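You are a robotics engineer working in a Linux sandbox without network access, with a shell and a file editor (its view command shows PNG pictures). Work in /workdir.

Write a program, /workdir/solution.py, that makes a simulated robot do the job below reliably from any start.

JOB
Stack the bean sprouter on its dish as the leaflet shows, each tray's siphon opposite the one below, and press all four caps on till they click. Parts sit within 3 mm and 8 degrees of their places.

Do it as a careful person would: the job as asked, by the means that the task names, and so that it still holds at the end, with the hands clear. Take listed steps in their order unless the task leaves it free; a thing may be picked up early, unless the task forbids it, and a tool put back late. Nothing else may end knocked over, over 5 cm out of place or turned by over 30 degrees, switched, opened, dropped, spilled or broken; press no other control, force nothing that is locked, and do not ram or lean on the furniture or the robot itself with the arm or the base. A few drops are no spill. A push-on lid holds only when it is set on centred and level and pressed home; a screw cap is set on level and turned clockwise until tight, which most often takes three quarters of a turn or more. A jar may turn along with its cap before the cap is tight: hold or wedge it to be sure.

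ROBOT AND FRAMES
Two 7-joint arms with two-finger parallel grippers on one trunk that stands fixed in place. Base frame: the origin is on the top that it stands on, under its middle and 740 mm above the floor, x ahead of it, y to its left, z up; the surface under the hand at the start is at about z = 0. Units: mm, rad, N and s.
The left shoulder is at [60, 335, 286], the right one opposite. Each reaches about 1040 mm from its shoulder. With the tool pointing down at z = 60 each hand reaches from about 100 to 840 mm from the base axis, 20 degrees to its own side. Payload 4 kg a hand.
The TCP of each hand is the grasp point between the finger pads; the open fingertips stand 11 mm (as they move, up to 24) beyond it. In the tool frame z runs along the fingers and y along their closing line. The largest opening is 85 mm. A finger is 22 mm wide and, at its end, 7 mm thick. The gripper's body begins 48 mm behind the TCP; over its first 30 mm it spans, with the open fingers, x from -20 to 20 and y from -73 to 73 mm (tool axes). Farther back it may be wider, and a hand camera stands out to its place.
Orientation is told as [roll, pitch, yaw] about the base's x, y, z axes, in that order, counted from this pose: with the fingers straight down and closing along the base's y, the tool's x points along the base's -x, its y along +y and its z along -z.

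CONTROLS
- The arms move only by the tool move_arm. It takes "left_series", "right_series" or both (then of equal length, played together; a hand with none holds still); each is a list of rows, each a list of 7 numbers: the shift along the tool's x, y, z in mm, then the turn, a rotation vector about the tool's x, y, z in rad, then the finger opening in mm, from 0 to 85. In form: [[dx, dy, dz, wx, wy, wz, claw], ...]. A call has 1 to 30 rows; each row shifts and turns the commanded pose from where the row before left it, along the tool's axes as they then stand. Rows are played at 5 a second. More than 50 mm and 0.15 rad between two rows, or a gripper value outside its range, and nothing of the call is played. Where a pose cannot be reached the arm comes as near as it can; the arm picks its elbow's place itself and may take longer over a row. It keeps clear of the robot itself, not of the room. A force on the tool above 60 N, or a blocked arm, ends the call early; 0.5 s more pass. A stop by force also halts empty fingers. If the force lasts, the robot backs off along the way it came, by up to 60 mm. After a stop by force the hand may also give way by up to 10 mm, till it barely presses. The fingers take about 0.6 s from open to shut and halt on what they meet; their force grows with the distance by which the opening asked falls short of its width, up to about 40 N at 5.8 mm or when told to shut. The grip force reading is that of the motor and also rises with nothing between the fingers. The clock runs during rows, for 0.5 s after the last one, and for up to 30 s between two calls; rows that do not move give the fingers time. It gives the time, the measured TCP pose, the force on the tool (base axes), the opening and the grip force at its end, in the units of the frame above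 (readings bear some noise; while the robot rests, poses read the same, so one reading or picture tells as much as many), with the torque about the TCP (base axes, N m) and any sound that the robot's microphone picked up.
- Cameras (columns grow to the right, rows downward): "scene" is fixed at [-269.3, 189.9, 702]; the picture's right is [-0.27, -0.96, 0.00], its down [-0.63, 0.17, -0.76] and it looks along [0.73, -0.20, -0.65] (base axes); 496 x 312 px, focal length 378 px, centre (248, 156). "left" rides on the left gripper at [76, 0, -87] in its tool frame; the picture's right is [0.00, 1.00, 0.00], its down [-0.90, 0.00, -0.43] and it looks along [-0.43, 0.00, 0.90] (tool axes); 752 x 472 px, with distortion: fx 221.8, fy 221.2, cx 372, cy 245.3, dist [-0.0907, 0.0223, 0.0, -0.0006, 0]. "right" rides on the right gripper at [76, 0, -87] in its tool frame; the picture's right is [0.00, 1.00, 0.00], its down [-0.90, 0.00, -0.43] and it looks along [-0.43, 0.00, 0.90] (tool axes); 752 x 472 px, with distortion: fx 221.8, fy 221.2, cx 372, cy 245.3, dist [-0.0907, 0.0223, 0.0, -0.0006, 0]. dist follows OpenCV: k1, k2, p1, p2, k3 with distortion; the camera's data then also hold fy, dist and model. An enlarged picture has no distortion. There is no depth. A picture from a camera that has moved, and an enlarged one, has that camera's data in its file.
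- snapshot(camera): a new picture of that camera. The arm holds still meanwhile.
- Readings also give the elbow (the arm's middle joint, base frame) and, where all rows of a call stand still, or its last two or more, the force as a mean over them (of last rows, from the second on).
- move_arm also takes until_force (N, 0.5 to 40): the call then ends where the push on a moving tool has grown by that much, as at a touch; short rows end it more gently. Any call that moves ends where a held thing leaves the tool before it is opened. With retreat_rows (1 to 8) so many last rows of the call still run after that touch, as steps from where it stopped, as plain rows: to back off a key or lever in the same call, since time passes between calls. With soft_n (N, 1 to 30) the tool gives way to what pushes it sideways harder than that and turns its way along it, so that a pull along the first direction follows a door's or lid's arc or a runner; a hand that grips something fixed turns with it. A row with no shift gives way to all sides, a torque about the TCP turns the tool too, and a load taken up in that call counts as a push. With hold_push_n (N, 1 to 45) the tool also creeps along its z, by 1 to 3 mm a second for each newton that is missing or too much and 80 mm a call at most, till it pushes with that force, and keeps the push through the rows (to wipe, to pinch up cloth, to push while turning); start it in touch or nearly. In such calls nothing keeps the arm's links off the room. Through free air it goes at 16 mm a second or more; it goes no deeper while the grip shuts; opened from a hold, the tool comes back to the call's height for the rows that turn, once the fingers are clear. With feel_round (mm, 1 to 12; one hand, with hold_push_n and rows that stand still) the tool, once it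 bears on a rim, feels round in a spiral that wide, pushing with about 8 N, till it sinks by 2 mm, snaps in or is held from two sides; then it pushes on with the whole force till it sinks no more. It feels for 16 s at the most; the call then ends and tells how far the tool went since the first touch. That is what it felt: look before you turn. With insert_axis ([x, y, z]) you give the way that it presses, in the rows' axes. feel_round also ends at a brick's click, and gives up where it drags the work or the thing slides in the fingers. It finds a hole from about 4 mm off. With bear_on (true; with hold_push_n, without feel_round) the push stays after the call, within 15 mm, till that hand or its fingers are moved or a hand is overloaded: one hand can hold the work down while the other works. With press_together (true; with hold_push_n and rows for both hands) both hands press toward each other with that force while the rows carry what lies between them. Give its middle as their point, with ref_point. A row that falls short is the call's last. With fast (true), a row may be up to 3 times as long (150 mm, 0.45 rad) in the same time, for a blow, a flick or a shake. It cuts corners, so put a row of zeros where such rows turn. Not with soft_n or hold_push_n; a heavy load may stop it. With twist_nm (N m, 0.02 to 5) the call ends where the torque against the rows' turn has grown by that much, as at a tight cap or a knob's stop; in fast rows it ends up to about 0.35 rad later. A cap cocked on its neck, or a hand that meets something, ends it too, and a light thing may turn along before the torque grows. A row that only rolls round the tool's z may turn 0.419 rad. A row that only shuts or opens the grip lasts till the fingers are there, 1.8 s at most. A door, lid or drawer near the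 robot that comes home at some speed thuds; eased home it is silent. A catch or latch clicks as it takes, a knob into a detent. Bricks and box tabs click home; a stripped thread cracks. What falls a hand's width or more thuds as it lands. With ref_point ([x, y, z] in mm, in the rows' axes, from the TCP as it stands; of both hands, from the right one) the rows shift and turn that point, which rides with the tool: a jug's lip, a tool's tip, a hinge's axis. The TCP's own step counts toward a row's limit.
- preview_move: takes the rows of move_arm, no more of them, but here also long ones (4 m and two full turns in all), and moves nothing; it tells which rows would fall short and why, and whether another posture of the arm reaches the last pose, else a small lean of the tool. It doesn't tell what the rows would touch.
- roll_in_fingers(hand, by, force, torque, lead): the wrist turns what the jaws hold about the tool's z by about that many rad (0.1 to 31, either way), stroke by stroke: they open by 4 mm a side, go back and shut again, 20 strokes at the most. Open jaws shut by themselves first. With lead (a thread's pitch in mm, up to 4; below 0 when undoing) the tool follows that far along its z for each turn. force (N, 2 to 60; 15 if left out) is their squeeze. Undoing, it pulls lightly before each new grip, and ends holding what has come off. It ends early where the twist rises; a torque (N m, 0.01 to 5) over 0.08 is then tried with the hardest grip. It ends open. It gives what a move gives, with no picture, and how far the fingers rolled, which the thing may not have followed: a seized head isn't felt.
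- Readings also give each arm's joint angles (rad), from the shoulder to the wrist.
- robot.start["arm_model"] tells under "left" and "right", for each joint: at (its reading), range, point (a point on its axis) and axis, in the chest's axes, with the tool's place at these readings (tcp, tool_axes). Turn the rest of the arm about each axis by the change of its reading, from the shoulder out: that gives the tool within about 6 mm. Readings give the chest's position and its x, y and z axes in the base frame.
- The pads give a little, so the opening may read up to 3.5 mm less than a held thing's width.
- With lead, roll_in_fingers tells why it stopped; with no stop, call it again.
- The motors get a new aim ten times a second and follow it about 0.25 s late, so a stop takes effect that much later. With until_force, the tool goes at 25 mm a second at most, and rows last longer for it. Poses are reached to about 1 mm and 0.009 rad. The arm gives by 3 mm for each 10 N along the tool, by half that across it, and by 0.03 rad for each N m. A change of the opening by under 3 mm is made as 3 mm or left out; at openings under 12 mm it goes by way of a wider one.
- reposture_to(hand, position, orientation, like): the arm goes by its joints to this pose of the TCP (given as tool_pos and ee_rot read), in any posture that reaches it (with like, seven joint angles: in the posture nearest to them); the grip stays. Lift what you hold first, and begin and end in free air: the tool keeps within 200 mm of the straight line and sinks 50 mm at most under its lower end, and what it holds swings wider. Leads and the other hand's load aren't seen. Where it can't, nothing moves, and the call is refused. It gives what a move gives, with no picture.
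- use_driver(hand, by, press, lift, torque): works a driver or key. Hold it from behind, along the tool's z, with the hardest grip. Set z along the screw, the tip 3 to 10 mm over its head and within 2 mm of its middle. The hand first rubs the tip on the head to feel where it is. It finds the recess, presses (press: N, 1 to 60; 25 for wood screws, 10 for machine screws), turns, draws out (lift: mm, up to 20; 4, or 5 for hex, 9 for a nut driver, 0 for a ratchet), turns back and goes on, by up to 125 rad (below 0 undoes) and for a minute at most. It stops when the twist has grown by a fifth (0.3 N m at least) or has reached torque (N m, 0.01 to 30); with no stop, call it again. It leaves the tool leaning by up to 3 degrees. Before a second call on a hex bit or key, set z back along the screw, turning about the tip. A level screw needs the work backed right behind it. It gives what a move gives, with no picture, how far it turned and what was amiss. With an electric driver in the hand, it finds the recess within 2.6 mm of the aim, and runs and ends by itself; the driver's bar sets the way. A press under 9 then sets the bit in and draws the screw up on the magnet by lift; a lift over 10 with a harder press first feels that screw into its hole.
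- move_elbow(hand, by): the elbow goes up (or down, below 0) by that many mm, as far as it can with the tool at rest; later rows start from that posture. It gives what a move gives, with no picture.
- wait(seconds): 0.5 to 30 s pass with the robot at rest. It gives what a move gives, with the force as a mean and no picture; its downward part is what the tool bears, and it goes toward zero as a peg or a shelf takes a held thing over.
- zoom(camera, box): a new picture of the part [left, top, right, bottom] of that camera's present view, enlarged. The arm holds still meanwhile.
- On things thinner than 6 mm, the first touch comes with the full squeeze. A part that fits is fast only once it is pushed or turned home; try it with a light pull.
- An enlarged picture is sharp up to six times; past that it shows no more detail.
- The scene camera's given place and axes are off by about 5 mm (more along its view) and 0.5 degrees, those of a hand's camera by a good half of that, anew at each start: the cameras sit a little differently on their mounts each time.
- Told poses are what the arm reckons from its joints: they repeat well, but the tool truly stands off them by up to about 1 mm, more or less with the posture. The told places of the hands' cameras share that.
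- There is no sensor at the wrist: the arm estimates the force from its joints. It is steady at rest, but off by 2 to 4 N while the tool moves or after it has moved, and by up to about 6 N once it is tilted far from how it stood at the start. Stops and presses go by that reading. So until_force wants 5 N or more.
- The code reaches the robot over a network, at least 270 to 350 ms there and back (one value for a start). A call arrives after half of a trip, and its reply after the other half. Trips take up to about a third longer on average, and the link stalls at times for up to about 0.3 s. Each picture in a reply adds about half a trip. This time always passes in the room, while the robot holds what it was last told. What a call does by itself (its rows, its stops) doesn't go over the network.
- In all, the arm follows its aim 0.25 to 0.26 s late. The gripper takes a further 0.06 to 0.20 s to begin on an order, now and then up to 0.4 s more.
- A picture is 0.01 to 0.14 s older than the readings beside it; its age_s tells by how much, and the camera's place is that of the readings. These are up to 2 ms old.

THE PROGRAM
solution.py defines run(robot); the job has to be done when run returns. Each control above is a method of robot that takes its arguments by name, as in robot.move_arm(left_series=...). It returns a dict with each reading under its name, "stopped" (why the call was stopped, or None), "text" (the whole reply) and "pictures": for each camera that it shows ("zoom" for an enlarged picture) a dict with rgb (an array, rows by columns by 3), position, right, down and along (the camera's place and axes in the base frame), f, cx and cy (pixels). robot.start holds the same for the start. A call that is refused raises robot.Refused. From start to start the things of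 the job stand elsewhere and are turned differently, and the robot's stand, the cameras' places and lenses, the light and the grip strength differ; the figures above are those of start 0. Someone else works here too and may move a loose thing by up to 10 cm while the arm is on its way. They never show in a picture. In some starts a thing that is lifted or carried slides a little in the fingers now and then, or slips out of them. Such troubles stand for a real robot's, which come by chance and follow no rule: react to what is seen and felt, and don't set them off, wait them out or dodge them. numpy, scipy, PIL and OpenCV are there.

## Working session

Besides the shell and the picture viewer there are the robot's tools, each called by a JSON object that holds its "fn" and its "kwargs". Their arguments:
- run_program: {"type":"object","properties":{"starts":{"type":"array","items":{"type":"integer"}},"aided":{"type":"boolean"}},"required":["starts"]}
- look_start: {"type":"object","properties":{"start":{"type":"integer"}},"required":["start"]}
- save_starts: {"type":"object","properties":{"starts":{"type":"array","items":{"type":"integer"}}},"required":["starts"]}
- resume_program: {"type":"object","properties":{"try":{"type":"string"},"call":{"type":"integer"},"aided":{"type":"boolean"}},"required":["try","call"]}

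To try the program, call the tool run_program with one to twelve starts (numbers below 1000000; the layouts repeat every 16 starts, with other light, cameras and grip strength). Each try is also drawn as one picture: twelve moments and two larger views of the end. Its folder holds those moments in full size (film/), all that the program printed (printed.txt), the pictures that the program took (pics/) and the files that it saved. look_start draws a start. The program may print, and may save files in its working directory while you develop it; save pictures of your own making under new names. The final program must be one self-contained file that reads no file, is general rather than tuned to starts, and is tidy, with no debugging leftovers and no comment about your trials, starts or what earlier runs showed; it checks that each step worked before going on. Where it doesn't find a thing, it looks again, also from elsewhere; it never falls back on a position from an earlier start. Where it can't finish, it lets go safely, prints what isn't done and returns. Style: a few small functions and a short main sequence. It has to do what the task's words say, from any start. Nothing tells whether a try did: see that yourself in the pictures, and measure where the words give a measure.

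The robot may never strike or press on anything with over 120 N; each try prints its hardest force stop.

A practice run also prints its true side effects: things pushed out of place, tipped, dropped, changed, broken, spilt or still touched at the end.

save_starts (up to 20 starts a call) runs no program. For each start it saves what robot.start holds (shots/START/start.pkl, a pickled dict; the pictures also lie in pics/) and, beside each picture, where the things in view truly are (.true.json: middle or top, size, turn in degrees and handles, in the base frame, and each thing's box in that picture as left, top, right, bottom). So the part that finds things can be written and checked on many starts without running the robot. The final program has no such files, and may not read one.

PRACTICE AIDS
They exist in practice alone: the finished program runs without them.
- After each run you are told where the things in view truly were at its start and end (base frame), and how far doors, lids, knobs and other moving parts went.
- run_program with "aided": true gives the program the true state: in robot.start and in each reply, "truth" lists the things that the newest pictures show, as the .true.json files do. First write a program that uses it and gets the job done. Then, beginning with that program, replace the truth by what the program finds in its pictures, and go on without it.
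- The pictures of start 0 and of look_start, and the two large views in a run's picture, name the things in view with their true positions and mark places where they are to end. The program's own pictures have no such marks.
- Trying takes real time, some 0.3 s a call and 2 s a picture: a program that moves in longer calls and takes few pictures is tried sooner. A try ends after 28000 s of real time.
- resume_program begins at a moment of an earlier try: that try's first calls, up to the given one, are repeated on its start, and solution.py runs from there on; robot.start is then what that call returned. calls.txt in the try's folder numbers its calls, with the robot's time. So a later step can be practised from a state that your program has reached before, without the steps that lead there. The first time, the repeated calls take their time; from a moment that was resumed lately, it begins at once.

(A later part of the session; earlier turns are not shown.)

```bash
cd /workdir && cat src/c_arm.py src/d_room.py
```

```text
# ---------------------------------------------------------------- the arms

SHOULDER = np.array([60.0, 330.0, 286.0])
UPPER_ARM, FOREARM, HAND = LINKS = np.array([420.8, 314.3, 309.5])
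FINGERS = 24.3         # how far the nearly shut fingertips stand beyond the TCP
WIDE_OPEN = 85.0
HOVER = 85.0           # how far back from a grasp the hand stands to look
LIFT = 70.0            # how far a part is lifted before it is carried
TOUCH = 8.0            # N

# Balls that cover the hand: x, y, z in the tool frame, and radius. The fingers' are by the pads.
HAND_BALLS = np.array([(0, 0, -63, 24), (0, 50, -63, 24), (0, -50, -63, 24), (0, 25, -88, 28),
                       (0, -25, -88, 28), (0, 0, -118, 40), (0, 0, -160, 44), (0, 0, -210, 48),
                       (0, 0, -260, 48), (70, 0, -100, 28), (50, 25, -165, 24), (50, -25, -165, 24)], float)
FINGER_BALLS = np.array([(0, 4, 14, 12), (0, 7, -6, 13), (0, 14, -30, 18)], float)


def pitched(swing, pitch):
    """Axes turned about z and then about their own y."""
    return turn(UP * swing) @ turn([0, pitch, 0])


def tool_axes(facing, tilt=0.0):
    """Tool axes with the camera towards `facing` and the fingers leaning that way by `tilt`."""
    return pitched(facing + np.pi, np.pi + tilt)


class Arm:
    """One arm with its hand and camera. It is kept in an upright plane, the elbow up.

    A posture is (swing, shoulder, elbow, and the wrist's twist, bend and roll).
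    """

    def __init__(self, robot, name):
        self.robot, self.name, self.side = robot, name, 1 if name == "left" else -1
        self.shoulder = SHOULDER * [1, self.side, 1]
        self.reading, self.gap, self.mount = robot.start, WIDE_OPEN, np.zeros(6)
        self.lens, self.lens_pose = View(robot.start["pictures"][name]), self.pose
        self.rest = frame([450, 320 * self.side, 640], tool_axes(0.0, np.pi / 4))
        self.load, self.hold, self.clicked, self.gauged = None, None, False, False
        self.resting = self.balls(self.posture(self.rest), WIDE_OPEN)

    def read(self, key):
        return np.array(self.reading[f"{self.name}_{key}"])

    @property
    def pose(self):
        turned = Rotation.from_euler("xyz", self.read("ee_rot")).as_matrix()
        return frame(self.read("tool_pos"), turned @ tool_axes(np.pi))

    def is_at(self, pose, within=5.0):
        difference = self.pose - pose
        return norm(difference[:3, 3]) < within and norm(difference[:3, :3]) < 0.1

    def holds(self, part):
        return -4.0 < self.read("finger_gap") - part.width < 2.5

    def posture(self, pose):
        wrist = backed(pose, HAND)[:3, 3] - self.shoulder
        elbow = np.arccos(np.clip((wrist @ wrist - UPPER_ARM ** 2 - FOREARM ** 2)
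                                  / (2 * UPPER_ARM * FOREARM), -1, 1))
        shoulder = (np.arctan2(norm(wrist[:2]), wrist[2])
                    - np.arctan2(FOREARM * np.sin(elbow), UPPER_ARM + FOREARM * np.cos(elbow)))
        axes = pitched(bearing(wrist), shoulder + elbow).T @ pose[:3, :3]
        x, y, z = axes[:, 2]
        twist = np.arctan2(2 * x * y, x * x - y * y + 0.001) / 2
        bend = np.arctan2(x * np.cos(twist) + y * np.sin(twist), z)
        return np.array([bearing(wrist), shoulder, elbow, twist, bend,
                         bearing(-axes[:, 0] @ pitched(twist, bend))])

    def reaches(self, pose):
        swing, _, elbow, twist, bend, roll = np.abs(self.posture(pose))
        return swing < 2.3 and 0.4 < elbow < 2.42 and twist < 1.2 and bend < 1.95 and roll < 2.6

    def chain(self, posture):
        """The places of the elbow and the wrist in that posture, and the tool's pose."""
        swing, shoulder, elbow, twist, bend, roll = posture
        forearm = pitched(swing, shoulder + elbow)
        axes = forearm @ pitched(twist, bend) @ turn(UP * (roll + np.pi))
        links = np.array([pitched(swing, shoulder)[:, 2], forearm[:, 2], axes[:, 2]]) * LINKS[:, None]
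        elbow, wrist, tool = self.shoulder + np.cumsum(links, 0)
        return elbow, wrist, frame(tool, axes)

    def balls(self, posture, gap, loaded=False):
        """Balls (x, y, z, radius) that cover the arm in that posture, and what it holds if `loaded`."""
        elbow, wrist, pose = self.chain(posture)
        links = np.r_[np.linspace(self.shoulder, elbow, 7)[3:], np.linspace(elbow, wrist, 6)[1:]]
        finger = FINGER_BALLS + [0, gap / 2, 0, 0]
        hand = np.r_[HAND_BALLS, finger, finger * [1, -1, 1, 1]]
        if loaded and self.load:
            hand = np.r_[hand, part_balls(self.load.part, self.hold)]
        return np.r_[np.c_[links, np.full(len(links), 56.0)], np.c_[carried(pose, hand[:, :3]), hand[:, 3]]]

    def call(self, control, **arguments):
        try:
            return getattr(self.robot, control)(**arguments)
        except self.robot.Refused as refusal:
            raise Trouble(f"the {self.name} arm refused {control}: {refusal}") from None

    def act(self, control, **arguments):
        """Run a moving control; True if it was stopped early."""
        self.reading = self.call(control, **arguments)
        self.clicked |= any(sound in str(self.reading.get("heard")) for sound in ("snap", "click"))
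        if self.load and not self.holds(self.load.part):
            part, self.load = self.load.part, None
            raise Trouble(f"the {part.name} slipped out of the fingers")
        return bool(self.reading["stopped"])

    def swing(self, pose):
        """Go to the pose by the joints."""
        swing, shoulder, elbow, twist, bend, roll = self.posture(pose)
        angles = Rotation.from_matrix(pose[:3, :3] @ tool_axes(np.pi).T).as_euler("xyz")
        self.act("reposture_to", hand=self.name, position=pose[:3, 3].tolist(), orientation=angles.tolist(),
                 like=[-self.side * swing, shoulder, 0.0, elbow, self.side * twist, bend, self.side * roll])
        if not self.is_at(pose):
            raise Trouble(f"the {self.name} arm was held up on its way")

    def slide(self, pose, step=15.0, **options):
        """Go to the pose in a straight line; True if it was stopped early."""
        way = inv(self.pose) @ pose
        spin = Rotation.from_matrix(way[:3, :3]).as_rotvec()
        count = int(np.clip(np.ceil(max(norm(way[:3, 3]) / step, norm(spin) / 0.05)), 1, 30))
        rows = [[*way[:3, 3] @ turn(spin * k / count) / count, *spin / count] for k in range(count)]
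        return self.play(rows, **options)

    def play(self, rows, **options):
        series = [[*map(float, row), self.gap] for row in rows]
        return self.act("move_arm", **{f"{self.name}_series": series}, **options)

    def grip(self, gap):
        self.gap = float(gap)
        self.play(np.zeros((2, 6)))

    def snapshot(self):
        return View(self.call("snapshot", camera=self.name)["pictures"][self.name], self.mount)

    def zoom(self, item):
        """An enlarged picture of the item."""
        ring = heading(ALL_ROUND) * (item.part.radius + 16)
        points = carried(self.lens_pose @ inv(self.pose) @ item.pose, np.r_[ring, ring + UP * item.part.top])
        pixels = np.clip(self.lens.project(points), 0, self.lens.size).astype(int)
        box = [*pixels.min(0).tolist(), *pixels.max(0).tolist()]
        return View(self.call("zoom", camera=self.name, box=box)["pictures"]["zoom"], self.mount)


# ---------------------------------------------------------------- the table and what is on it

# The robot's own stands, as upright cylinders (x, y, radius, top), and its camera pole as balls.
STANDS = np.array([(-12, 0, 53, 52), (23, 0, 28, 106), (-30, 0, 34, 106), (-95, 0, 40, 106),
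                   (60, 330, 56, 340), (60, -330, 56, 340)], float)
POLE = np.linspace((-10, 0, 100, 26), (-190, 0, 700, 30), 24)


class Item:
    """A part and its pose: the origin at its foot, z along its axis, x towards a tray's siphon."""

    def __init__(self, part, foot):
        self.part, self.pose, self.siphon = part, frame(foot), None

    @property
    def foot(self):
        return self.pose[:3, 3]

    @property
    def axis(self):
        return self.pose[:3, 2]

    @property
    def yaw(self):
        return bearing(self.pose[:3, 0])


def part_balls(part, pose):
    if part in CAPS:
        return np.r_[carried(pose, UP * part.top / 2), part.radius + 4][None]
    centres = np.r_[heading(ALL_ROUND[::2]) * (part.radius - 22), [[0, 0, 0]]] + UP * 23
    return np.c_[carried(pose, centres), np.full(len(centres), 25.0)]


class Room:
    """What is known of the room: the leaflet, the wall behind it, the loose parts and the stack."""

    def __init__(self):
        self.leaflet, self.wall = None, None
        self.loose, self.stack = [], []

    def place_leaflet(self, views):
        front, angle, score = find_leaflet(views)
        if score > 0.25:
            self.leaflet = frame(front, turn(UP * angle))
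            normal = heading(np.round(angle / (np.pi / 2)) * np.pi / 2)
            rear = carried(self.leaflet, np.array([LEAFLET_DEPTH, 0, 0]))
            self.wall = normal, max(rear @ normal, 410.0)

    def gaps(self, points, without=()):
        """How far each point is from the nearest thing but the table and the arms."""
        cylinders = np.array([*STANDS, *[(*item.foot[:2], item.part.radius, item.foot[2] + item.part.top)
                                         for item in self.loose + self.stack if item not in without]])
        beside, above = apart(points[:, None], cylinders[:, :3]) - cylinders[:, 2], points[:, 2:] - cylinders[:, 3]
        outside = np.hypot(np.maximum(beside, 0), np.maximum(above, 0))
        gaps = [(outside + np.minimum(np.maximum(beside, above), 0)).min(1),
                (norm(points[:, None] - POLE[:, :3], axis=-1) - POLE[:, 3]).min(1)]
        if self.leaflet is not None:
            back, across, height = carried(inv(self.leaflet), points).T
            front = (height * LEAFLET_LEAN - back) / np.hypot(1, LEAFLET_LEAN)
            gaps.append(np.max([front, np.abs(across) - LEAFLET_HALF, height - LEAFLET_TOP,
                                back - LEAFLET_DEPTH], 0) - 15)
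            gaps.append(self.wall[1] - points @ self.wall[0])
        return np.min(gaps, 0)

    def clearance(self, balls, without=()):
        return (self.gaps(balls[:, :3], without) - balls[:, 3]).min()

    def sightings(self, views, part, level=0.0, without=()):
        """(weight, foot) of the places where the views show such a part, the surest first."""
        found = [(misfit, foot) for view in views for misfit, foot in spot(view, part, level)
                 if -90 < foot[0] < 1100 and abs(foot[1]) < 620
                 and self.gaps(np.linspace(foot + UP * part.top, view.origin, 40), without).min() > -8]
        places = []
        for misfit, foot in sorted(found, key=lambda entry: entry[0]):
            place = next((place for place in places if apart(place[1], foot) < 20), None)
            if place:
                place[0] += 1.5 - misfit
            else:
                places.append([1.5 - misfit, foot])
        return sorted(places, key=lambda place: -place[0])

    def take_stock(self, views, parts):
        """Find the stack and these loose parts anew; True if all of them are well seen."""
        self.loose, weights = [], []
        top = self.stack[-1] if self.stack else Item(DISH, np.zeros(3))
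        for weight, foot in self.sightings(views, top.part, top.foot[2], self.stack)[:1]:
            self.stack = self.stack or [top]
            self.shift_stack(foot)
            weights.append(weight)
        for part in sorted(dict.fromkeys(parts), key=lambda part: -part.radius):
            places = self.sightings(views, part)
            if self.stack and part is parts[0] and part not in CAPS:
                places += [place for place in self.sightings(views, part, self.seat(part)[2], self.stack)
                           if apart(place[1], top.foot) < 60]
            for weight, foot in sorted(places, key=lambda place: -place[0])[:parts.count(part)]:
                self.loose.append(Item(part, foot))
                weights.append(weight)
        return len(weights) > len(parts) and min(weights) > 0.9

    def notice(self, view, wanted):
        """Follow the wanted item, and whatever has plainly been moved, to where the view shows it."""
        for item in self.loose + self.stack[-1:]:
            others = [other.foot for other in self.loose if other is not item and other.part is item.part]
            places = [(apart(foot, item.foot), weight, foot)
                      for weight, foot in self.sightings([view], item.part, item.foot[2], [item, *self.stack])
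                      if all(apart(foot, other) > 15 for other in others)]
            distance, weight, foot = min(places, key=lambda place: place[0], default=(np.inf, 0, None))
            if distance < 130 and (item is wanted and distance > 4 or distance > 20 and weight > 0.9):
                if item in self.stack:
                    self.shift_stack(foot)
                else:
                    item.pose[:3, 3] = foot

    def shift_stack(self, foot):
        """The stack's top is seen there: it has play in its nest, but past that all has moved."""
        shift = (foot - self.stack[-1].foot) * [1, 1, 0]
        for item in self.stack if norm(shift) > 3.5 else self.stack[-1:]:
            item.pose[:3, 3] += shift

    def seat(self, part):
        """Where the part's foot belongs on the stack; trays and lid keep to the dish's axis."""
        top = self.stack[-1]
        if part is SIPHON_CAP:
            return carried(top.pose, top.siphon * [1, 1, 0]) + UP * TRAY_FLOOR
        if part is VENT_CAP:
            return top.foot + UP * LID_SHOULDER
        astray = (self.stack[0].foot - top.foot) * [1, 1, 0]
        return top.foot + astray / max(1.0, norm(astray)) + UP * (top.part.top - SKIRT)
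```

```bash
cd /workdir && cat src/e_job.py
```

```text
# ---------------------------------------------------------------- the job

TILTS = np.radians([-28, -20, -12, 0, 12, 24, 34, 42, 49, 55])
TABLE_SPOTS = np.mgrid[150:800:33, -330:331:33, :1].reshape(3, -1).T.astype(float)

# Where a hand goes to look over the table: x, y to its own side, z, and the camera's side.
LOOKOUTS = [(400, 270, 400, 0.0), (430, 200, 400, np.pi / 2), (430, 200, 400, -np.pi / 2),
            (620, 150, 330, 1.9), (300, 120, 330, 1.0), (450, 420, 300, 0.0)]

# From where a hand looks at the dish to gauge its camera: the dish in the tool frame, and the roll.
GAUGE_VIEWS = [((0, 0, 90), -1.9), ((0, 0, 90), 0.0), ((0, 0, 90), 1.9),
               ((0, 110, 170), 0.8), ((-100, -60, 170), -0.8)]


def grasp_pose(item, facing, tilt):
    """The tool's pose with the ends of the pads on the item's axis, no lower than its `tips`."""
    height = item.part.tips + 10 * np.cos(tilt) + 11 * abs(np.sin(tilt))
    upright = frame(item.foot, lean_to(item.axis))
    return backed(upright @ frame(UP * height, tool_axes(facing, tilt)), FINGERS - 10)


class Job:
    def __init__(self, robot):
        self.arms = [Arm(robot, name) for name in ("left", "right")]
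        self.room, self.todo = Room(), list(LEAFLET_ORDER)

    def other(self, arm):
        return self.arms[arm is self.arms[0]]

    # ---- getting about

    def clearance(self, arm, posture, gap, without=(), under_way=False):
        """How far the arm in that posture is from everything, the other arm at rest included."""
        balls, other = arm.balls(posture, gap, under_way), self.other(arm).resting
        between = norm(balls[:, None, :3] - other[:, :3], axis=-1) - balls[:, 3:] - other[:, 3]
        return min(self.room.clearance(balls, without), between.min() - 15,
                   (balls[:, 2] - balls[:, 3]).min() - (15 if under_way else -30))

    def rate(self, arm, poses, gap, without=()):
        """How good these poses are for the arm; -inf if one is out of reach or touches something."""
        if not all(arm.reaches(pose) for pose in poses):
            return -np.inf
        postures = [arm.posture(pose) for pose in poses]
        clearance = min(self.clearance(arm, posture, gap, without) for posture in postures)
        effort = (2 * abs(postures[0][2] - 1.5) + 2 * abs(postures[0][3]) + abs(postures[0][5])
                  + 1.5 * np.abs(postures[0] - arm.posture(arm.pose)).sum())
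        return min(clearance, 20) - effort if clearance > 3 else -np.inf

    def routes(self, arm, goal):
        """Lists of poses that lead to the goal, the plainest and lowest first."""
        here = arm.pose
        middle = (arm.posture(here) + arm.posture(goal)) / 2
        for swing in (None, 0.0, -0.5 * arm.side):
            for height in (0, 160, 210, 260, 320, 380, 440):
                first, last = ([raised(pose, height - pose[2, 3])] * int(pose[2, 3] < height - 10)
                               for pose in (here, goal))
                if swing is not None:
                    wrist = frame(arm.shoulder + heading(swing) * 330, arm.chain([swing, *middle[1:]])[2][:3, :3])
                    via = backed(wrist, -HAND)
                    first.append(raised(via, max(height, 160) - via[2, 3]))
                if all(arm.reaches(pose) for pose in first + last):
                    yield first + last + [goal]

    def travel(self, arm, goal):
        """Take the arm to the goal through free air, with the other arm out of the way."""
        if arm.is_at(goal):
            return
        if goal is not arm.rest:
            self.travel(self.other(arm), self.other(arm).rest)
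        gap = max(arm.gap, arm.read("finger_gap"))
        best = (2.0, None)
        for route in self.routes(arm, goal):
            postures = [arm.posture(pose) for pose in [arm.pose] + route]
            clearances = [self.clearance(arm, posture, gap, under_way=True)
                          for leg in zip(postures, postures[1:]) for posture in np.linspace(*leg, 25)]
            spare = min(clearances) - min(clearances[0], clearances[-1], 25) + 20
            best = max(best, (spare, list(zip(postures, postures[1:], route))), key=lambda entry: entry[0])
            if spare > 17:
                break
        if best[1] is None:
            raise Trouble(f"there is no free way for the {arm.name} arm")
        for start, end, pose in best[1]:
            pieces = int(np.abs(end - start)[:4].max() / 0.8) + 1
            for posture in np.linspace(start, end, pieces + 1)[1:-1]:
                arm.swing(arm.chain(posture)[2])
            arm.swing(pose)

    # ---- looking

    def first_look(self):
        """Lift the hands over everything and turn them about; the views on the way."""
        views = []
        for arm in self.arms:
            arm.slide(raised(arm.pose, 400 - arm.pose[2, 3]), step=30)
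        views += [arm.snapshot() for arm in self.arms]
        for arm in sorted(self.arms, key=lambda arm: -abs(arm.pose[1, 3])):
            facing = -arm.side * np.sign(arm.read("joint angles")[6]) * np.pi / 2
            for x, y, facing in ((430, 230, facing), (400, 270, 0.0)):
                arm.swing(frame([x, y * arm.side, 400], tool_axes(facing)))
                views.append(arm.snapshot())
        return views

    def survey(self, views=()):
        """Look over the table from more and more places till all that is needed is well seen."""
        views = list(views)
        for x, y, z, facing in LOOKOUTS:
            if views and self.room.leaflet is None:
                self.room.place_leaflet(views)
            if views and self.room.take_stock(views, self.todo) and self.room.leaflet is not None:
                return
            for arm in self.arms:
                pose = frame([x, y * arm.side, z], tool_axes(facing * arm.side))
                if self.rate(arm, [pose], WIDE_OPEN) > -np.inf:
                    self.travel(arm, pose)
                    views.append(arm.snapshot())
        self.room.take_stock(views, self.todo)

    def viewpoint(self, arm, item, offsets, facings=ALL_ROUND):
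        """The best pose that has the middle of the item's top at one of these tool-frame offsets."""
        top = item.foot + UP * item.part.top
        poses = [frame(top, tool_axes(facing)) @ frame(-np.array(offset)) for offset in offsets for facing in facings]
        rating, pose = max(((self.rate(arm, [pose], arm.gap), pose) for pose in poses), key=lambda entry: entry[0])
        return pose if rating > -np.inf else None

    def gauge(self, arm):
        """Find how the hand's camera truly sits, from views of the stack's rim."""
        top = self.room.stack[-1]
        for _ in range(3):
            pictures, swing = [], bearing(top.foot - arm.shoulder)
            for offset, roll in GAUGE_VIEWS:
                for rise in (0, 50, 110):
                    pose = self.viewpoint(arm, top, [offset + UP * rise], swing + roll + np.array([0, -0.4, 0.4]))
                    if pose is not None:
                        self.travel(arm, pose)
                        if not pictures:
                            self.room.notice(arm.snapshot(), top)
                        pictures.append(arm.zoom(top).picture)
                        break
            mount, error = fit_mount(pictures, top.part, top.foot) if len(pictures) > 3 else (None, np.inf)
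            if error < 0.5:
                arm.mount, arm.gauged = mount, True
                return
        raise Trouble(f"the {arm.name} camera could not be gauged")

    def measure(self, arm, item):
        """Measure the item from where the hand stands."""
        self.room.notice(arm.snapshot(), item)
        view, seated = arm.zoom(item), item in self.room.stack
        freedom = (0.01, 0.0001) if item.part in CAPS else (2.0, 0.0001 if seated else 0.05)
        foot, axis, share = fit(view, item.part, item.foot, item.axis, *freedom)
        if share < 0.4:
            raise Trouble(f"the {item.part.name} is not to be seen where it was")
        yaw = item.yaw
        siphon = find_siphon(view, item.part, foot, axis) if item.part in TRAYS else None
        if siphon is not None:
            local = (siphon - foot) @ lean_to(axis)
            yaw, item.siphon = bearing(local), np.array([norm(local[:2]), 0, SIPHON_TOP])
        if seated:
            self.room.shift_stack(foot)
            foot = item.foot
        elif abs(foot[2]) < 2.5 and norm(axis[:2]) < 0.025:
            foot, axis = foot * [1, 1, 0], UP
        item.pose = frame(foot, lean_to(axis) @ turn(UP * yaw))

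    def measure_hold(self, arm):
        """Measure how the held item sits in the fingers."""
        item = arm.load
        item.pose = arm.pose @ arm.hold
        big = item.part not in CAPS
        foot, axis, share = fit(arm.zoom(item), item.part, item.foot, item.axis, 2.0 if big else 0.3, 0.05 if big else 0.001)
        if share < 0.25:
            raise Trouble(f"the {item.part.name} sits badly in the fingers")
        item.pose = frame(foot, lean_to(axis) @ lean_to(item.axis).T @ item.pose[:3, :3])
        arm.hold = inv(arm.pose) @ item.pose

    # ---- planning

    def grasps(self, arm, item, tilts):
        """(rating, pose) of the ways in which the arm can take the item."""
        ahead = bearing(item.foot - arm.shoulder) + np.array([0, -0.2, 0.2, -0.45, 0.45, -0.8, 0.8])
        poses = [grasp_pose(item, facing, tilt) for tilt in tilts for facing in (ahead if tilt else ALL_ROUND)]
        without = [item] + (self.room.stack if item.foot[2] > 10 else [])
        rated = [(self.rate(arm, [backed(pose, HOVER), pose, raised(pose, LIFT)], item.part.width + 18, without)
                  - 8 * norm(pose[:2, 2]), pose) for pose in poses]
        return [entry for entry in rated if entry[0] > -np.inf]

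    def placing(self, arm, item, hold):
        """(rating, pose) of the best way for the arm to seat the item when it holds it so."""
        top, seat = self.room.stack[-1], self.room.seat(item.part)
        keyed = item.siphon is not None and top.part in TRAYS
        poses = [frame(seat, turn(UP * yaw)) @ inv(hold) for yaw in ([top.yaw + np.pi] if keyed else ALL_ROUND)]
        if item.part is SIPHON_CAP:
            poses = [pose for pose in poses if abs(pose[:3, 0] @ top.pose[:3, 0]) > 0.9]
        return max(((self.rate(arm, [raised(pose, 40), pose], item.part.width + 12, [item, *self.room.stack]), pose)
                    for pose in poses), key=lambda entry: entry[0])

    def direct_way(self, item):
        """(arm, grasp) to take the item from above and seat it; None if there is no such way."""
        ways = [(rating, arm, pose) for arm in self.arms for rating, pose in self.grasps(arm, item, [0])]
        for _, arm, pose in sorted(ways, key=lambda way: -way[0]):
            if self.placing(arm, item, inv(pose) @ item.pose)[0] > -np.inf:
                return arm, pose

    def handy_spots(self, item):
        """Free places on the table, the nearest first, from which a hand can take the item to the stack."""
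        trial = Item(item.part, np.zeros(3))
        hold = inv(grasp_pose(trial, 0.0, 0.0))
        arms = [arm for arm in self.arms if self.placing(arm, trial, hold)[0] > -np.inf]

        def handy(arm, foot):
            poses = [grasp_pose(Item(item.part, foot), facing, 0.0) for facing in ALL_ROUND[::3]]
            return 300 < apart(foot, arm.shoulder) < 675 and 4 <= sum(
                self.rate(arm, [backed(pose, HOVER), pose], item.part.width + 30, [item]) > -np.inf for pose in poses)

        return [foot for foot in sorted(TABLE_SPOTS, key=lambda foot: apart(foot, item.foot))
                if self.room.clearance(part_balls(item.part, frame(foot)), [item]) > 25
                and any(handy(arm, foot) for arm in arms)]

    def setting_down(self, arm, item, hold, spots):
        """The tool's pose that sets the item on the first of the spots within the arm's reach."""
        for foot in spots:
            yaw = bearing(foot - arm.shoulder) - bearing(hold[1, :3]) - np.pi / 2
            pose = frame(foot, turn(UP * yaw)) @ inv(hold)
            if self.rate(arm, [backed(pose, HOVER), raised(pose, LIFT), pose], item.part.width + 18, [item]) > -np.inf:
                return pose

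    def detour(self, item):
        """(arm, grasp) to take the item in any way and set it down nearer."""
        spots = self.handy_spots(item)
        ways = [(rating, arm, pose) for arm in self.arms for rating, pose in self.grasps(arm, item, TILTS)]
        for _, arm, pose in sorted(ways, key=lambda way: -way[0])[:30]:
            if self.setting_down(arm, item, inv(pose) @ item.pose, spots) is not None:
                return arm, pose
        raise Trouble(f"no hand can get at the {item.part.name}")

    # ---- handling

    def take(self, item):
        """Look at the item closely and lift it; (arm, whether it can go straight to the stack)."""
        looked = None
        for _ in range(5):
            direct = self.direct_way(item)
            arm, grasp = direct or self.detour(item)
            if looked is arm and arm.is_at(backed(grasp, HOVER), 20):
                break
            self.travel(arm, backed(grasp, HOVER))
            self.measure(arm, item)
            looked = arm
        else:
            raise Trouble(f"the {item.part.name} keeps moving")
        arm.gap = item.part.width + 18
        arm.slide(backed(grasp, 55))
        if arm.slide(grasp, step=4, until_force=TOUCH):
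            raise Trouble(f"the fingers met something on the way to the {item.part.name}")
        arm.grip(0)
        if not arm.holds(item.part):
            raise Trouble(f"the fingers missed the {item.part.name}")
        self.room.loose.remove(item)
        arm.load, arm.hold = item, inv(arm.pose) @ item.pose
        arm.slide(raised(arm.pose, LIFT), step=10)
        return arm, bool(direct)

    def lower(self, arm, pose):
        """Lower the tool to the pose till it bears; by how much it stays above it."""
        arm.slide(raised(pose, 22), step=5, until_force=TOUCH)
        arm.slide(raised(pose, -3), step=2, until_force=TOUCH)
        return arm.pose[2, 3] - pose[2, 3]

    def release(self, arm):
        item, arm.load = arm.load, None
        item.pose = arm.pose @ arm.hold
        self.room.loose.append(item)
        arm.grip(item.part.width + 12)

    def withdraw(self, arm):
        arm.slide(backed(arm.pose, 50), step=10)
        arm.gap = WIDE_OPEN
        arm.slide(backed(arm.pose, HOVER - 50))

    def set_down(self, arm):
        """Put the held item on a free spot of the table."""
        item = arm.load
        item.pose = arm.pose @ arm.hold
        pose = self.setting_down(arm, item, arm.hold, self.handy_spots(item))
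        if pose is None:
            raise Trouble(f"there is no room to set the {item.part.name} down")
        self.travel(arm, raised(pose, LIFT))
        if self.lower(arm, pose) > 10:
            arm.slide(raised(pose, LIFT))
            raise Trouble(f"something lies where the {item.part.name} was to be set down")
        self.release(arm)
        item.pose = frame(item.foot * [1, 1, 0], turn(UP * item.yaw))
        self.withdraw(arm)

    def fetch(self, part):
        """Get such a part into a hand that can seat it."""
        items = [item for item in self.room.loose if item.part is part]
        if not items or not self.room.stack:
            raise Trouble(f"the {part.name if self.room.stack else DISH.name} was not found")
        item = min(items, key=lambda item: apart(item.foot, self.room.stack[-1].foot))
        for _ in range(3):
            arm, direct = self.take(item)
            if direct:
                return arm
            self.set_down(arm)
        raise Trouble(f"the {part.name} could not be brought near")

    def over_seat(self, arm):
        """The tool's pose that seats the held item."""
        rating, pose = self.placing(arm, arm.load, arm.hold)
        if rating == -np.inf:
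            raise Trouble(f"the {arm.name} hand cannot seat the {arm.load.part.name}")
        return pose

    def line_up(self, arm):
        """Look at the stack and the held item once more; the tool's pose that seats the item."""
        top, view = self.room.stack[-1], raised(self.over_seat(arm), 50)
        if arm.load.part not in CAPS:
            beside = [(90, 145, 140), (90, -145, 140)]
            view = self.viewpoint(arm, top, beside, [bearing(view[:3, 0])])
            view = self.viewpoint(arm, top, beside) if view is None else view
            if view is None:
                raise Trouble("there is no place from which to see the stack")
        self.travel(arm, view)
        self.measure(arm, top)
        self.travel(arm, raised(self.over_seat(arm), 50))
        self.measure_hold(arm)
        return self.over_seat(arm)

    def stack_on(self, arm):
        """Set the held tray or lid on the stack and see that it sits right."""
        item, top = arm.load, self.room.stack[-1]
        pose = self.line_up(arm)
        if self.lower(arm, pose) > 4.5:
            arm.slide(raised(pose, 40))
            raise Trouble(f"the {item.part.name} did not go down into the {top.part.name}")
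        self.release(arm)
        self.withdraw(arm)
        self.measure(arm, item)
        seat = self.room.seat(item.part)
        turned = abs(wrap(item.yaw - top.yaw - np.pi)) if item.part in TRAYS and top.part in TRAYS else 0.0
        if norm(item.foot - seat) > 2.5 or norm(item.axis[:2]) > 0.025 or turned > np.radians(4):
            raise Trouble(f"the {item.part.name} does not sit right")
        item.pose = frame([*item.foot[:2], seat[2]], turn(UP * item.yaw))
        self.room.loose.remove(item)
        self.room.stack.append(item)

    def press_on(self, arm):
        """Set the held cap on its place and press it till it clicks."""
        item = arm.load
        pose = self.line_up(arm)
        arm.clicked = False
        if self.lower(arm, pose) > 3:
            arm.play(np.zeros((3, 6)), hold_push_n=12, feel_round=4)
            if arm.pose[2, 3] - pose[2, 3] > 3:
                arm.slide(raised(pose, 50))
                raise Trouble(f"the {item.part.name} did not go over its spigot")
        self.release(arm)
        self.room.loose.remove(item)
        if not arm.clicked:
            on_top = frame(self.room.seat(item.part) + UP * (item.part.top + FINGERS), tool_axes(bearing(pose[:3, 0])))
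            arm.slide(raised(on_top, 8), step=8)
            arm.grip(0)
            arm.slide(raised(on_top, -3), step=2, until_force=TOUCH)
            # Under load the arm would creep away from its shoulder and drag the tray along.
            step = np.r_[3 * (0.085 * heading(bearing(arm.shoulder - item.foot)) - UP) @ on_top[:3, :3], 0, 0, 0]
            steps = 0
            while not arm.clicked and arm.read("contact_force")[2] < 48 and arm.pose[2, 3] > on_top[2, 3] - 5:
                arm.play([step / 2] * 2)
                steps += 1
            arm.play([-step] * (steps + 1))
        self.withdraw(arm)
        if not arm.clicked:
            raise Trouble(f"the {item.part.name} did not click")

    def add(self, part):
        """Do the leaflet's next step; after a mishap, look over the table and try again."""
        for attempt in range(5):
            try:
                if attempt:
                    self.free_hands()
                    self.survey()
                for arm in self.arms:
                    if self.room.stack and not arm.gauged:
                        self.gauge(arm)
                arm = self.fetch(part)
                self.press_on(arm) if part in CAPS else self.stack_on(arm)
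                self.todo.remove(part)
                return
            except Trouble as trouble:
                print(f"Trouble: {trouble}.")
        raise Trouble(f"the {part.name} could not be put on")

    def free_hands(self):
        """Set down what is held and lift the hands clear."""
        for arm in self.arms:
            if arm.load:
                self.set_down(arm)
            elif arm.gap < WIDE_OPEN:
                arm.grip(min(arm.read("finger_gap") + 12, WIDE_OPEN - 1))
                self.withdraw(arm)


def run(robot):
    job = Job(robot)
    try:
        job.survey(job.first_look())
        for part in LEAFLET_ORDER:
            job.add(part)
        print("The sprouter is stacked and all four caps have clicked.")
    except Trouble as trouble:
        print(f"Giving up: {trouble}. Not put on: {', '.join(part.name for part in job.todo)}.")
    try:
        job.free_hands()
        for arm in job.arms:
            job.travel(arm, arm.rest)
    except Trouble as trouble:
        print(f"The hands could not be put to rest: {trouble}.")
```

```bash
cd /workdir && cat harness.py build.py ed.py lg.py showfit.py; wc mock.py; ls runs
```

```text
import functools, pickle, traceback
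np.set_printoptions(precision=2, suppress=True, linewidth=250)
_L = open('log.txt', 'w')
_print = print
def log(*a): _print(*a, file=_L, flush=True)
def print(*a): log('!!', *a); _print(f'[{_S.n}]', *a)
class _S: n = 0; known = []; pics = []
class Spy:
    def __init__(s, robot): s.robot = robot; s.start = robot.start; s.Refused = robot.Refused; s.truth(robot.start)
    def truth(s, r):
        out = []
        for t in r.get('truth') or []:
            e = (t['name'], tuple(t['centre']), t['yaw'] if 'tray' in t['name'] else 0, t['tilt'])
            if e not in _S.known:
                out.append('%s %s y%d t%d' % (e[0].split()[-1], [int(x) for x in e[1]], e[2], e[3])); _S.known.append(e)
        return ' | '.join(out)
    def __getattr__(s, name):
        def f(**k):
            _S.n += 1
            try: r = getattr(s.robot, name)(**k)
            except s.Refused as e:
                log(_S.n, name, 'REFUSED', e, k); raise
            h = k.get('hand') or k.get('camera') or ('left' if 'left_series' in k else 'right')
            if name in ('snapshot', 'zoom'): log(' ', _S.n, name, h, k.get('box', ''), s.truth(r))
            else:
                ex = {a: b for a, b in k.items() if a in ('until_force', 'hold_push_n', 'feel_round', 'soft_n')}
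                log(' ', _S.n, 't%.0f' % r['t'], name[:4], h[0], r[h + '_tool_pos'], np.array(r[h + '_ee_rot']), 'j35', np.array(r[h + '_joint angles'])[[2, 4]], 'F', r[h + '_contact_force'], 'g', r[h + '_finger_gap'], r[h + '_finger_force'], ex or '', r['stopped'] or '', r.get('heard', ''), s.truth(r))
            return r
        return f
def _wrap(name, show):
    g = globals()[name]
    @functools.wraps(g)
    def f(*a, **k):
        r = g(*a, **k); log('   ', name, show(a, k, r)); return r
    globals()[name] = f
def _keep(a, k, r):
    p = {x: y for x, y in a[0].picture.items() if x != 'rgb'}
    _S.pics.append(dict(n=_S.n, pic=p, origin=a[0].origin, axes=a[0].axes, part=a[1].name, args=a[2:], kw=k, out=r))
    return '%s from %s to %s axis %s share %.2f' % (a[1].name, a[2], r[0], np.degrees(r[1][:2]), r[2])
_wrap('fit', _keep)
_wrap('fit_mount', lambda a, k, r: (len(a[0]), r))
_wrap('find_siphon', lambda a, k, r: None if r is None else (r, np.degrees(bearing(r - a[2])).round(1), apart(r, a[2]).round(2)))
for _n in ('take', 'set_down', 'line_up', 'stack_on', 'press_on', 'survey', 'gauge', 'free_hands', 'lower'):
    def _m(n):
        g = getattr(Job, n)
        def f(self, *a, **k):
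            log('>', n, *[x.part.name + str(x.foot) if isinstance(x, Item) else x.name if isinstance(x, Arm) else x[:3, 3] if isinstance(x, np.ndarray) else '' for x in a])
            r = g(self, *a, **k)
            if n == 'survey': log('  stock', [(i.part.name, i.foot.round().tolist()) for i in self.room.stack + self.room.loose])
            if n == 'lower': log('  short by %.1f' % r)
            return r
        setattr(Job, n, f)
    _m(_n)
_run = run
def run(robot):
    try: _run(Spy(robot))
    except Exception: log(traceback.format_exc()); raise
    finally: pickle.dump(_S.pics, open('fits.pkl', 'wb'))
import sys,glob
s=''.join(open(f).read().rstrip('\n')+'\n\n\n' for f in sorted(glob.glob('/workdir/src/[a-z]_*.py'))).rstrip('\n')+'\n'
open('/workdir/core.py','w').write(s)
if 'final' in sys.argv: open('/workdir/solution.py','w').write(s)
elif 'dev' in sys.argv: open('/workdir/solution.py','w').write(s+'\n\n'+open('/workdir/harness.py').read())
def sub(f,*pairs):
    f='/workdir/src/'+f;s=open(f).read()
    for a,b in zip(pairs[::2],pairs[1::2]):
        assert s.count(a)==1,(s.count(a),a)
        s=s.replace(a,b)
    open(f,'w').write(s)
def block(f,start,end,new):
    f='/workdir/src/'+f;s=open(f).read();a=s.index(start);b=s.index(end,a+1) if end else len(s)
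    open(f,'w').write(s[:a]+new+s[b:])
"""lg.py run from to : compact log between call numbers"""
import sys,re
f=sys.argv[1];f=f if f.endswith('.txt') else f'runs/{f}/log.txt'
rs=list(zip(map(int,sys.argv[2::2]),map(int,sys.argv[3::2])));n=0
for l in open(f):
    m=re.match(r'\s+(\d+) ',l)
    if m: n=int(m.group(1))
    if not any(a<=n<=b for a,b in rs): continue
    if re.search(r'(snapshot (left|right)|zoom (left|right) \[[^]]*\]) *$',l): continue
    l=re.sub(r'j35 \[[^]]*\] ','',l);l=re.sub(r'stopped in row (\d+) \(\w+ hand\): the force on the tool changed.*?as the tool got',r'STOP\1',l)
    l=l.replace("{'until_force': 8.0}",'U').replace("; the commanded pose is now the measured one",'').replace('np.float64','').replace('array','')
    l=re.sub(r'stopped in row (\d+) \(\w+ hand\)',r'row\1',l);l=re.sub(r' +',' ',l).replace(', ',' ')
    print(l.rstrip()[:260])
"""showfit.py run_dir call [call...] : draw the fits of these calls"""
import sys,glob,json,pickle
from core import *
from mont import mont
np.set_printoptions(precision=2,suppress=True,linewidth=200)
def load(f):
    p={k:np.array(v) if isinstance(v,list) else v for k,v in json.load(open(f[:-4]+'.json')).items()};p['rgb']=cv2.imread(f)[...,::-1].copy();return p
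PARTS={p.name:p for p in [DISH,*LEAFLET_ORDER]}
def fits(d):
    metas=[(f,json.load(open(f[:-4]+'.json'))) for f in sorted(glob.glob(d+'/pics/*_zoom.png'))]
    for e in pickle.load(open(d+'/fits.pkl','rb')):
        c=[f for f,m in metas if np.allclose(m['position'],e['pic']['position'],atol=.02) and abs(m['cx']-e['pic']['cx'])<.02 and abs(m['f']-e['pic']['f'])<.02]
        if c: e['file']=c[0];yield e
def view(e):
    v=View(load(e['file']));v.origin,v.axes=e['origin'],e['axes'];return v
def draw(v,part,foot,axis):
    im=v.picture['rgb'][...,::-1].copy()
    px,h=trace(v,v.amount(part.colour),part,foot,axis,1.5);er=edge_errors(v,part,foot,axis,px,h) if len(px) else []
    for p,x in zip(px,er): cv2.circle(im,tuple(int(round(q)) for q in p),2,(255,0,255) if abs(x)<.5 else (255,255,0),-1)
    return im
if __name__=='__main__':
    ims=[]
    for e in fits(sys.argv[1]):
        if str(e['n']) in sys.argv[2:]:
            ims.append(draw(view(e),PARTS[e['part']],*e['out'][:2]));cv2.putText(ims[-1],str(e['n']),(5,20),0,.7,(255,0,255),2);print(e['n'],e['file'])
    mont(ims,'pics/m.png',3 if len(ims)>4 else 2,.7 if len(ims)>4 else .9)
  57  201 3340 mock.py
002_start1
003_start2
004_start2
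005_start2
006_start8
007_start2
008_start2
009_start2
010_start16
010_start17
010_start18
010_start19
010_start20
010_start21
010_start22
010_start23
011_start24
011_start25
011_start26
011_start27
011_start28
011_start29
011_start30
011_start31
012_start2
012_start8
013_start0
013_start1
013_start2
013_start3
013_start4
013_start5
013_start6
013_start7
```

View /workdir/start0/pics/000_scene.png

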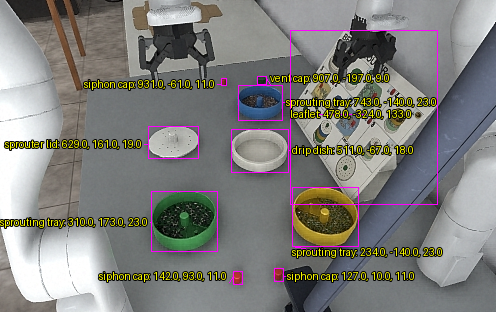

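```bash
cd /workdir && ls runs/013_start4; grep -n "stack_on\|press_on\|Trouble" runs/013_start4/log.txt | head -30; python3 lg.py 013_start4 55 125
```

```text
calls.txt
film
film.png
fits.pkl
log.txt
pics
printed.txt
solution.py
68:> stack_on left
98:> press_on left
135:> stack_on right
171:> press_on left
206:> stack_on left
260:> press_on left
295:> stack_on right
343:> press_on right
 55 t122 move l [349.9 95.0 96.8] [ 0. -0. 2.53] F [-0.4 0.1 -0.7] g 20.0 37.6 U tray [350 95 73] y-105 t0
 56 t125 move l [350.7 95.6 74.9] [-0. -0. 2.54] F [-1.4 1.2 3.5] g 20.0 37.5 U tray [351 95 52] y-105 t0
 short by 0.0
 57 t127 move l [351.0 96.6 73.1] [-0. -0. 2.54] F [0.2 0.1 0.0] g 32.0 0.1
 58 t129 move l [350.3 96.1 122.9] [-0. -0. 2.54] F [0.0 1.0 -0.3] g 32.0 0.0
 59 t130 move l [350.3 96.3 157.9] [-0. -0. 2.54] F [-0.2 -0.2 -0.7] g 85.2 0.0
 fit green tray from [350.47 95.29 29.12] to [350.71 95.49 29.03] axis [ 0.11 -0.17] share 1.00
 find_siphon (([338.52 51.92 52.92]) (-105.6) (45.24))
> take siphon cap[ 412.49 -124.92 0. ]
 62 t134 repo l [412.2 -124.7 115.4] [-0. 0. 2.36] F [-1.7 -0.8 0.7] g 85.2 0.1
 fit siphon cap from [ 412.49 -124.92 0. ] to [ 413.22 -126.99 -0. ] axis [0. 0.] share 0.92
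 65 t137 move l [413.2 -127.3 86.2] [0. 0. 2.35] F [-1.4 0.9 1.0] g 36.5 0.0
 66 t141 move l [412.8 -127.1 29.7] [0. 0. 2.35] F [-1.3 -0.4 0.4] g 36.5 0.1 U
 67 t142 move l [412.8 -127.2 30.0] [0. 0. 2.35] F [-1.5 -0.3 0.8] g 17.2 37.8 cap [412 -127 11] y0 t0
 68 t145 move l [413.4 -127.3 100.4] [0. 0. 2.35] F [-0.3 -0.9 0.0] g 17.2 38.7 cap [413 -127 81] y0 t0
> press_on left
> line_up left
 69 t148 repo l [337.9 52.3 120.2] [0. 0. 1.57] F [0.3 0.5 1.2] g 17.2 38.2 cap [338 52 101] y0 t0
 70 snapshot left cap [338 52 100] y0 t0
 fit green tray from [350.71 95.49 29.1 ] to [351.05 95.76 29.35] axis [ 0. -0.] share 0.68
 find_siphon None
 fit siphon cap from [338.32 52.16 90.2 ] to [338.15 52.17 90.28] axis [ 0.05 -0. ] share 0.65
> lower left [338.54 52.4 69.72]
 73 t152 move l [338.4 51.8 91.6] [0. 0. 1.56] F [0.8 1.1 1.5] g 17.2 37.2 U cap [338 52 72] y0 t0
 74 t156 move l [338.8 52.1 71.5] [0. 0. 1.57] F [1.0 -1.1 2.5] g 17.2 37.5 U STOP13 tray [350 96 52] y-105 t0 | cap [339 52 52] y0 t0
 short by 1.8
 75 t157 move l [338.9 52.1 71.4] [0. 0. 1.57] F [1.1 -1.3 1.8] g 30.5 0.1
 76 t159 move l [339.1 52.1 93.0] [-0. 0. 1.57] F [-0.2 1.4 -0.1] g 30.5 0.0
 77 t160 move l [338.0 52.8 92.8] [-0. 0. 1.57] F [0.1 0.5 -0.8] g 0.0 26.8
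 78 t163 move l [338.8 52.2 86.2] [-0. 0. 1.57] F [-0.8 0.6 1.2] g 0.0 28.3 U STOP6
 79 t164 move l [339.1 51.9 86.1] [-0. 0. 1.57] F [-1.6 1.8 7.2] g 0.0 27.4
 80 t165 move l [339.0 51.8 85.9] [-0.01 0. 1.57] F [-1.5 2.7 13.5] g 0.0 28.2
 81 t166 move l [339.3 51.9 85.8] [-0. 0. 1.57] F [-2.6 2.4 20.3] g 0.0 28.1 cap [339 52 52] y0 t1
 82 t168 move l [339.5 52.0 85.7] [-0. 0. 1.56] F [-3.4 3.0 24.4] g 0.0 28.1
 83 t169 move l [339.1 52.3 84.6] [-0. 0. 1.57] F [-2.9 4.8 32.0] g 0.0 28.4 snap tray [351 96 52] y-105 t0 | cap [339 52 51] y0 t1
 84 t171 move l [338.9 52.1 89.4] [0. 0. 1.57] F [0.1 -0.3 1.0] g 0.0 27.3 cap [339 52 51] y0 t0
 85 t173 move l [339.0 52.1 139.4] [0. 0. 1.57] F [0.3 -0.3 -0.6] g 0.0 27.0
 86 t174 move l [339.2 52.1 174.5] [0. 0. 1.57] F [-0.5 0.7 -0.2] g 85.2 0.0
> take yellow tray[ 577.96 -295.85 0. ]
 87 t178 repo l [450.2 321.0 640.2] [ 0.01 0.79 -3.14] F [-0.9 1.5 -0.4] g 85.2 0.1
 88 t180 repo r [582.3 -304.8 403.0] [-0. 0.39 -3.13] F [-0.2 1.2 0.6] g 85.2 0.0
 89 t182 repo r [577.8 -296.1 130.9] [0. 0. 3.14] F [-1.1 0.8 0.3] g 85.2 0.0
 fit yellow tray from [ 577.96 -295.85 0. ] to [ 576.27 -296.13 0.19] axis [ 0.25 -0.03] share 0.91
 find_siphon (([ 584.68 -251.82 24.17]) (79.2) (45.1))
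 92 t185 move r [576.5 -296.0 101.9] [ 0. 0. -3.14] F [-1.3 0.2 2.5] g 38.5 0.1
 93 t189 move r [575.5 -295.6 45.4] [ 0. 0. -3.14] F [-1.8 1.1 1.0] g 38.5 0.1 U
 94 t191 move r [576.7 -295.8 45.9] [ 0. 0. -3.14] F [-2.2 0.1 1.0] g 19.5 38.1
 95 t193 move r [576.2 -295.8 115.2] [ 0. 0. -3.14] F [-2.1 1.6 -0.7] g 19.5 37.7 tray [577 -296 92] y79 t0
> stack_on right
> line_up right
 96 t196 repo r [576.3 -295.6 320.6] [ 0. 0. -3.14] F [-0.3 1.6 0.0] g 19.5 37.5 tray [577 -296 297] y79 t0
 97 t198 repo r [435.1 -110.3 328.3] [0. 0. 3.1] F [-0.6 0.6 0.9] g 19.5 37.8 tray [436 -110 305] y76 t0
 98 t201 repo r [248.8 -40.8 319.7] [0. 0. 3.06] F [0.6 1.1 1.1] g 19.5 37.9 tray [249 -40 296] y74 t0
 99 t203 repo r [249.8 -40.9 213.7] [0. 0. 3.05] F [-1.3 0.5 0.5] g 19.5 37.7 tray [250 -40 190] y74 t0
 100 snapshot right tray [250 -40 191] y74 t0
 fit green tray from [351.05 95.76 29.1 ] to [349.56 94.94 28.81] axis [-0. -0.] share 0.95
 find_siphon None
 102 t206 repo r [350.8 95.3 163.0] [0. 0. 3.05] F [-3.8 2.3 -0.4] g 19.5 37.9 tray [352 96 140] y74 t0
 103 zoom right [196 106 549 403] tray [351 96 139] y74 t0
 fit yellow tray from [350.25 95.02 117.1 ] to [349.92 95.06 117.28] axis [ 0.27 -0.04] share 0.67
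> lower right [350.91 95.35 112.92]
 104 t209 move r [351.0 95.6 134.6] [0. 0.01 3.06] F [-1.2 2.4 -1.0] g 19.5 37.1 U tray [352 96 111] y74 t0
 105 t212 move r [351.1 95.3 113.1] [0. 0. 3.06] F [-1.8 0.0 5.7] g 19.5 37.6 U tray [352 96 90] y74 t0
 short by 0.2
 106 t214 move r [351.1 95.4 109.7] [0. 0. 3.06] F [-1.6 -0.4 1.5] g 31.5 0.0
 107 t216 move r [350.7 95.6 160.4] [0. 0. 3.06] F [-1.3 1.6 0.1] g 31.5 0.1
 108 t218 move r [350.5 95.0 195.4] [-0.01 0. 3.06] F [-1.2 -0.9 0.3] g 85.2 0.0
 fit yellow tray from [350.3 94.95 67.38] to [350.27 95.12 66.88] axis [0.2 0.09] share 0.99
 find_siphon (([362.53 138.5  90.77]) (74.2) (45.08))
> take siphon cap[314.49 501.13 0. ]
 111 t222 repo r [502.3 -87.7 432.1] [-0.19 0.34 3.08] F [-0.7 0.9 -1.1] g 85.2 0.0
 112 t224 repo r [449.3 -320.3 640.3] [-0. 0.79 -3.14] F [-1.3 0.9 -1.3] g 85.2 0.1
 113 t227 repo l [486.0 453.5 353.2] [-0.02 0.39 -2.89] F [-0.8 1.2 0.1] g 85.2 0.2
 114 t229 repo l [314.0 501.4 115.5] [ 0. 0. -2.62] F [-0.5 0.1 -0.4] g 85.2 0.0
 fit siphon cap from [313.03 507.64 0. ] to [313.28 507.14 0. ] axis [-0. 0.] share 1.00
 117 t232 move l [314.0 506.7 85.8] [-0.01 0. -2.62] F [-1.0 0.6 0.9] g 36.5 0.0
 118 t236 move l [313.9 507.5 31.6] [ 0. -0. -2.62] F [0.3 0.6 0.4] g 36.5 0.1 U
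 119 t238 move l [313.9 507.5 31.8] [ 0. -0. -2.62] F [0.4 0.1 0.3] g 18.0 38.1 cap [314 507 11] y0 t0
 120 t240 move l [313.4 507.2 102.1] [ 0. -0. -2.62] F [0.1 0.9 -0.1] g 18.0 38.2 cap [313 507 81] y0 t0
> press_on left
> line_up left
 121 t242 repo l [313.3 507.6 160.9] [ 0. -0. -2.62] F [-0.5 -1.6 -1.6] g 18.0 38.4 cap [313 507 140] y0 t0
 122 t244 repo l [394.4 337.2 160.0] [ 0. -0. 2.62] F [0.3 1.3 0.8] g 18.0 37.3 cap [394 337 139] y0 t0
 123 t246 repo l [362.5 137.2 159.4] [0. 0. 1.57] F [0.7 1.8 0.2] g 18.0 37.9 cap [363 138 138] y0 t0
 125 zoom left [247 20 535 312] cap [363 138 139] y0 t0
 fit yellow tray from [350.27 95.12 67.2 ] to [351.83 95.96 67.35] axis [-0. -0.] share 0.85
 find_siphon (([364.35 140.25 91.35]) (74.2) (46.03))
```

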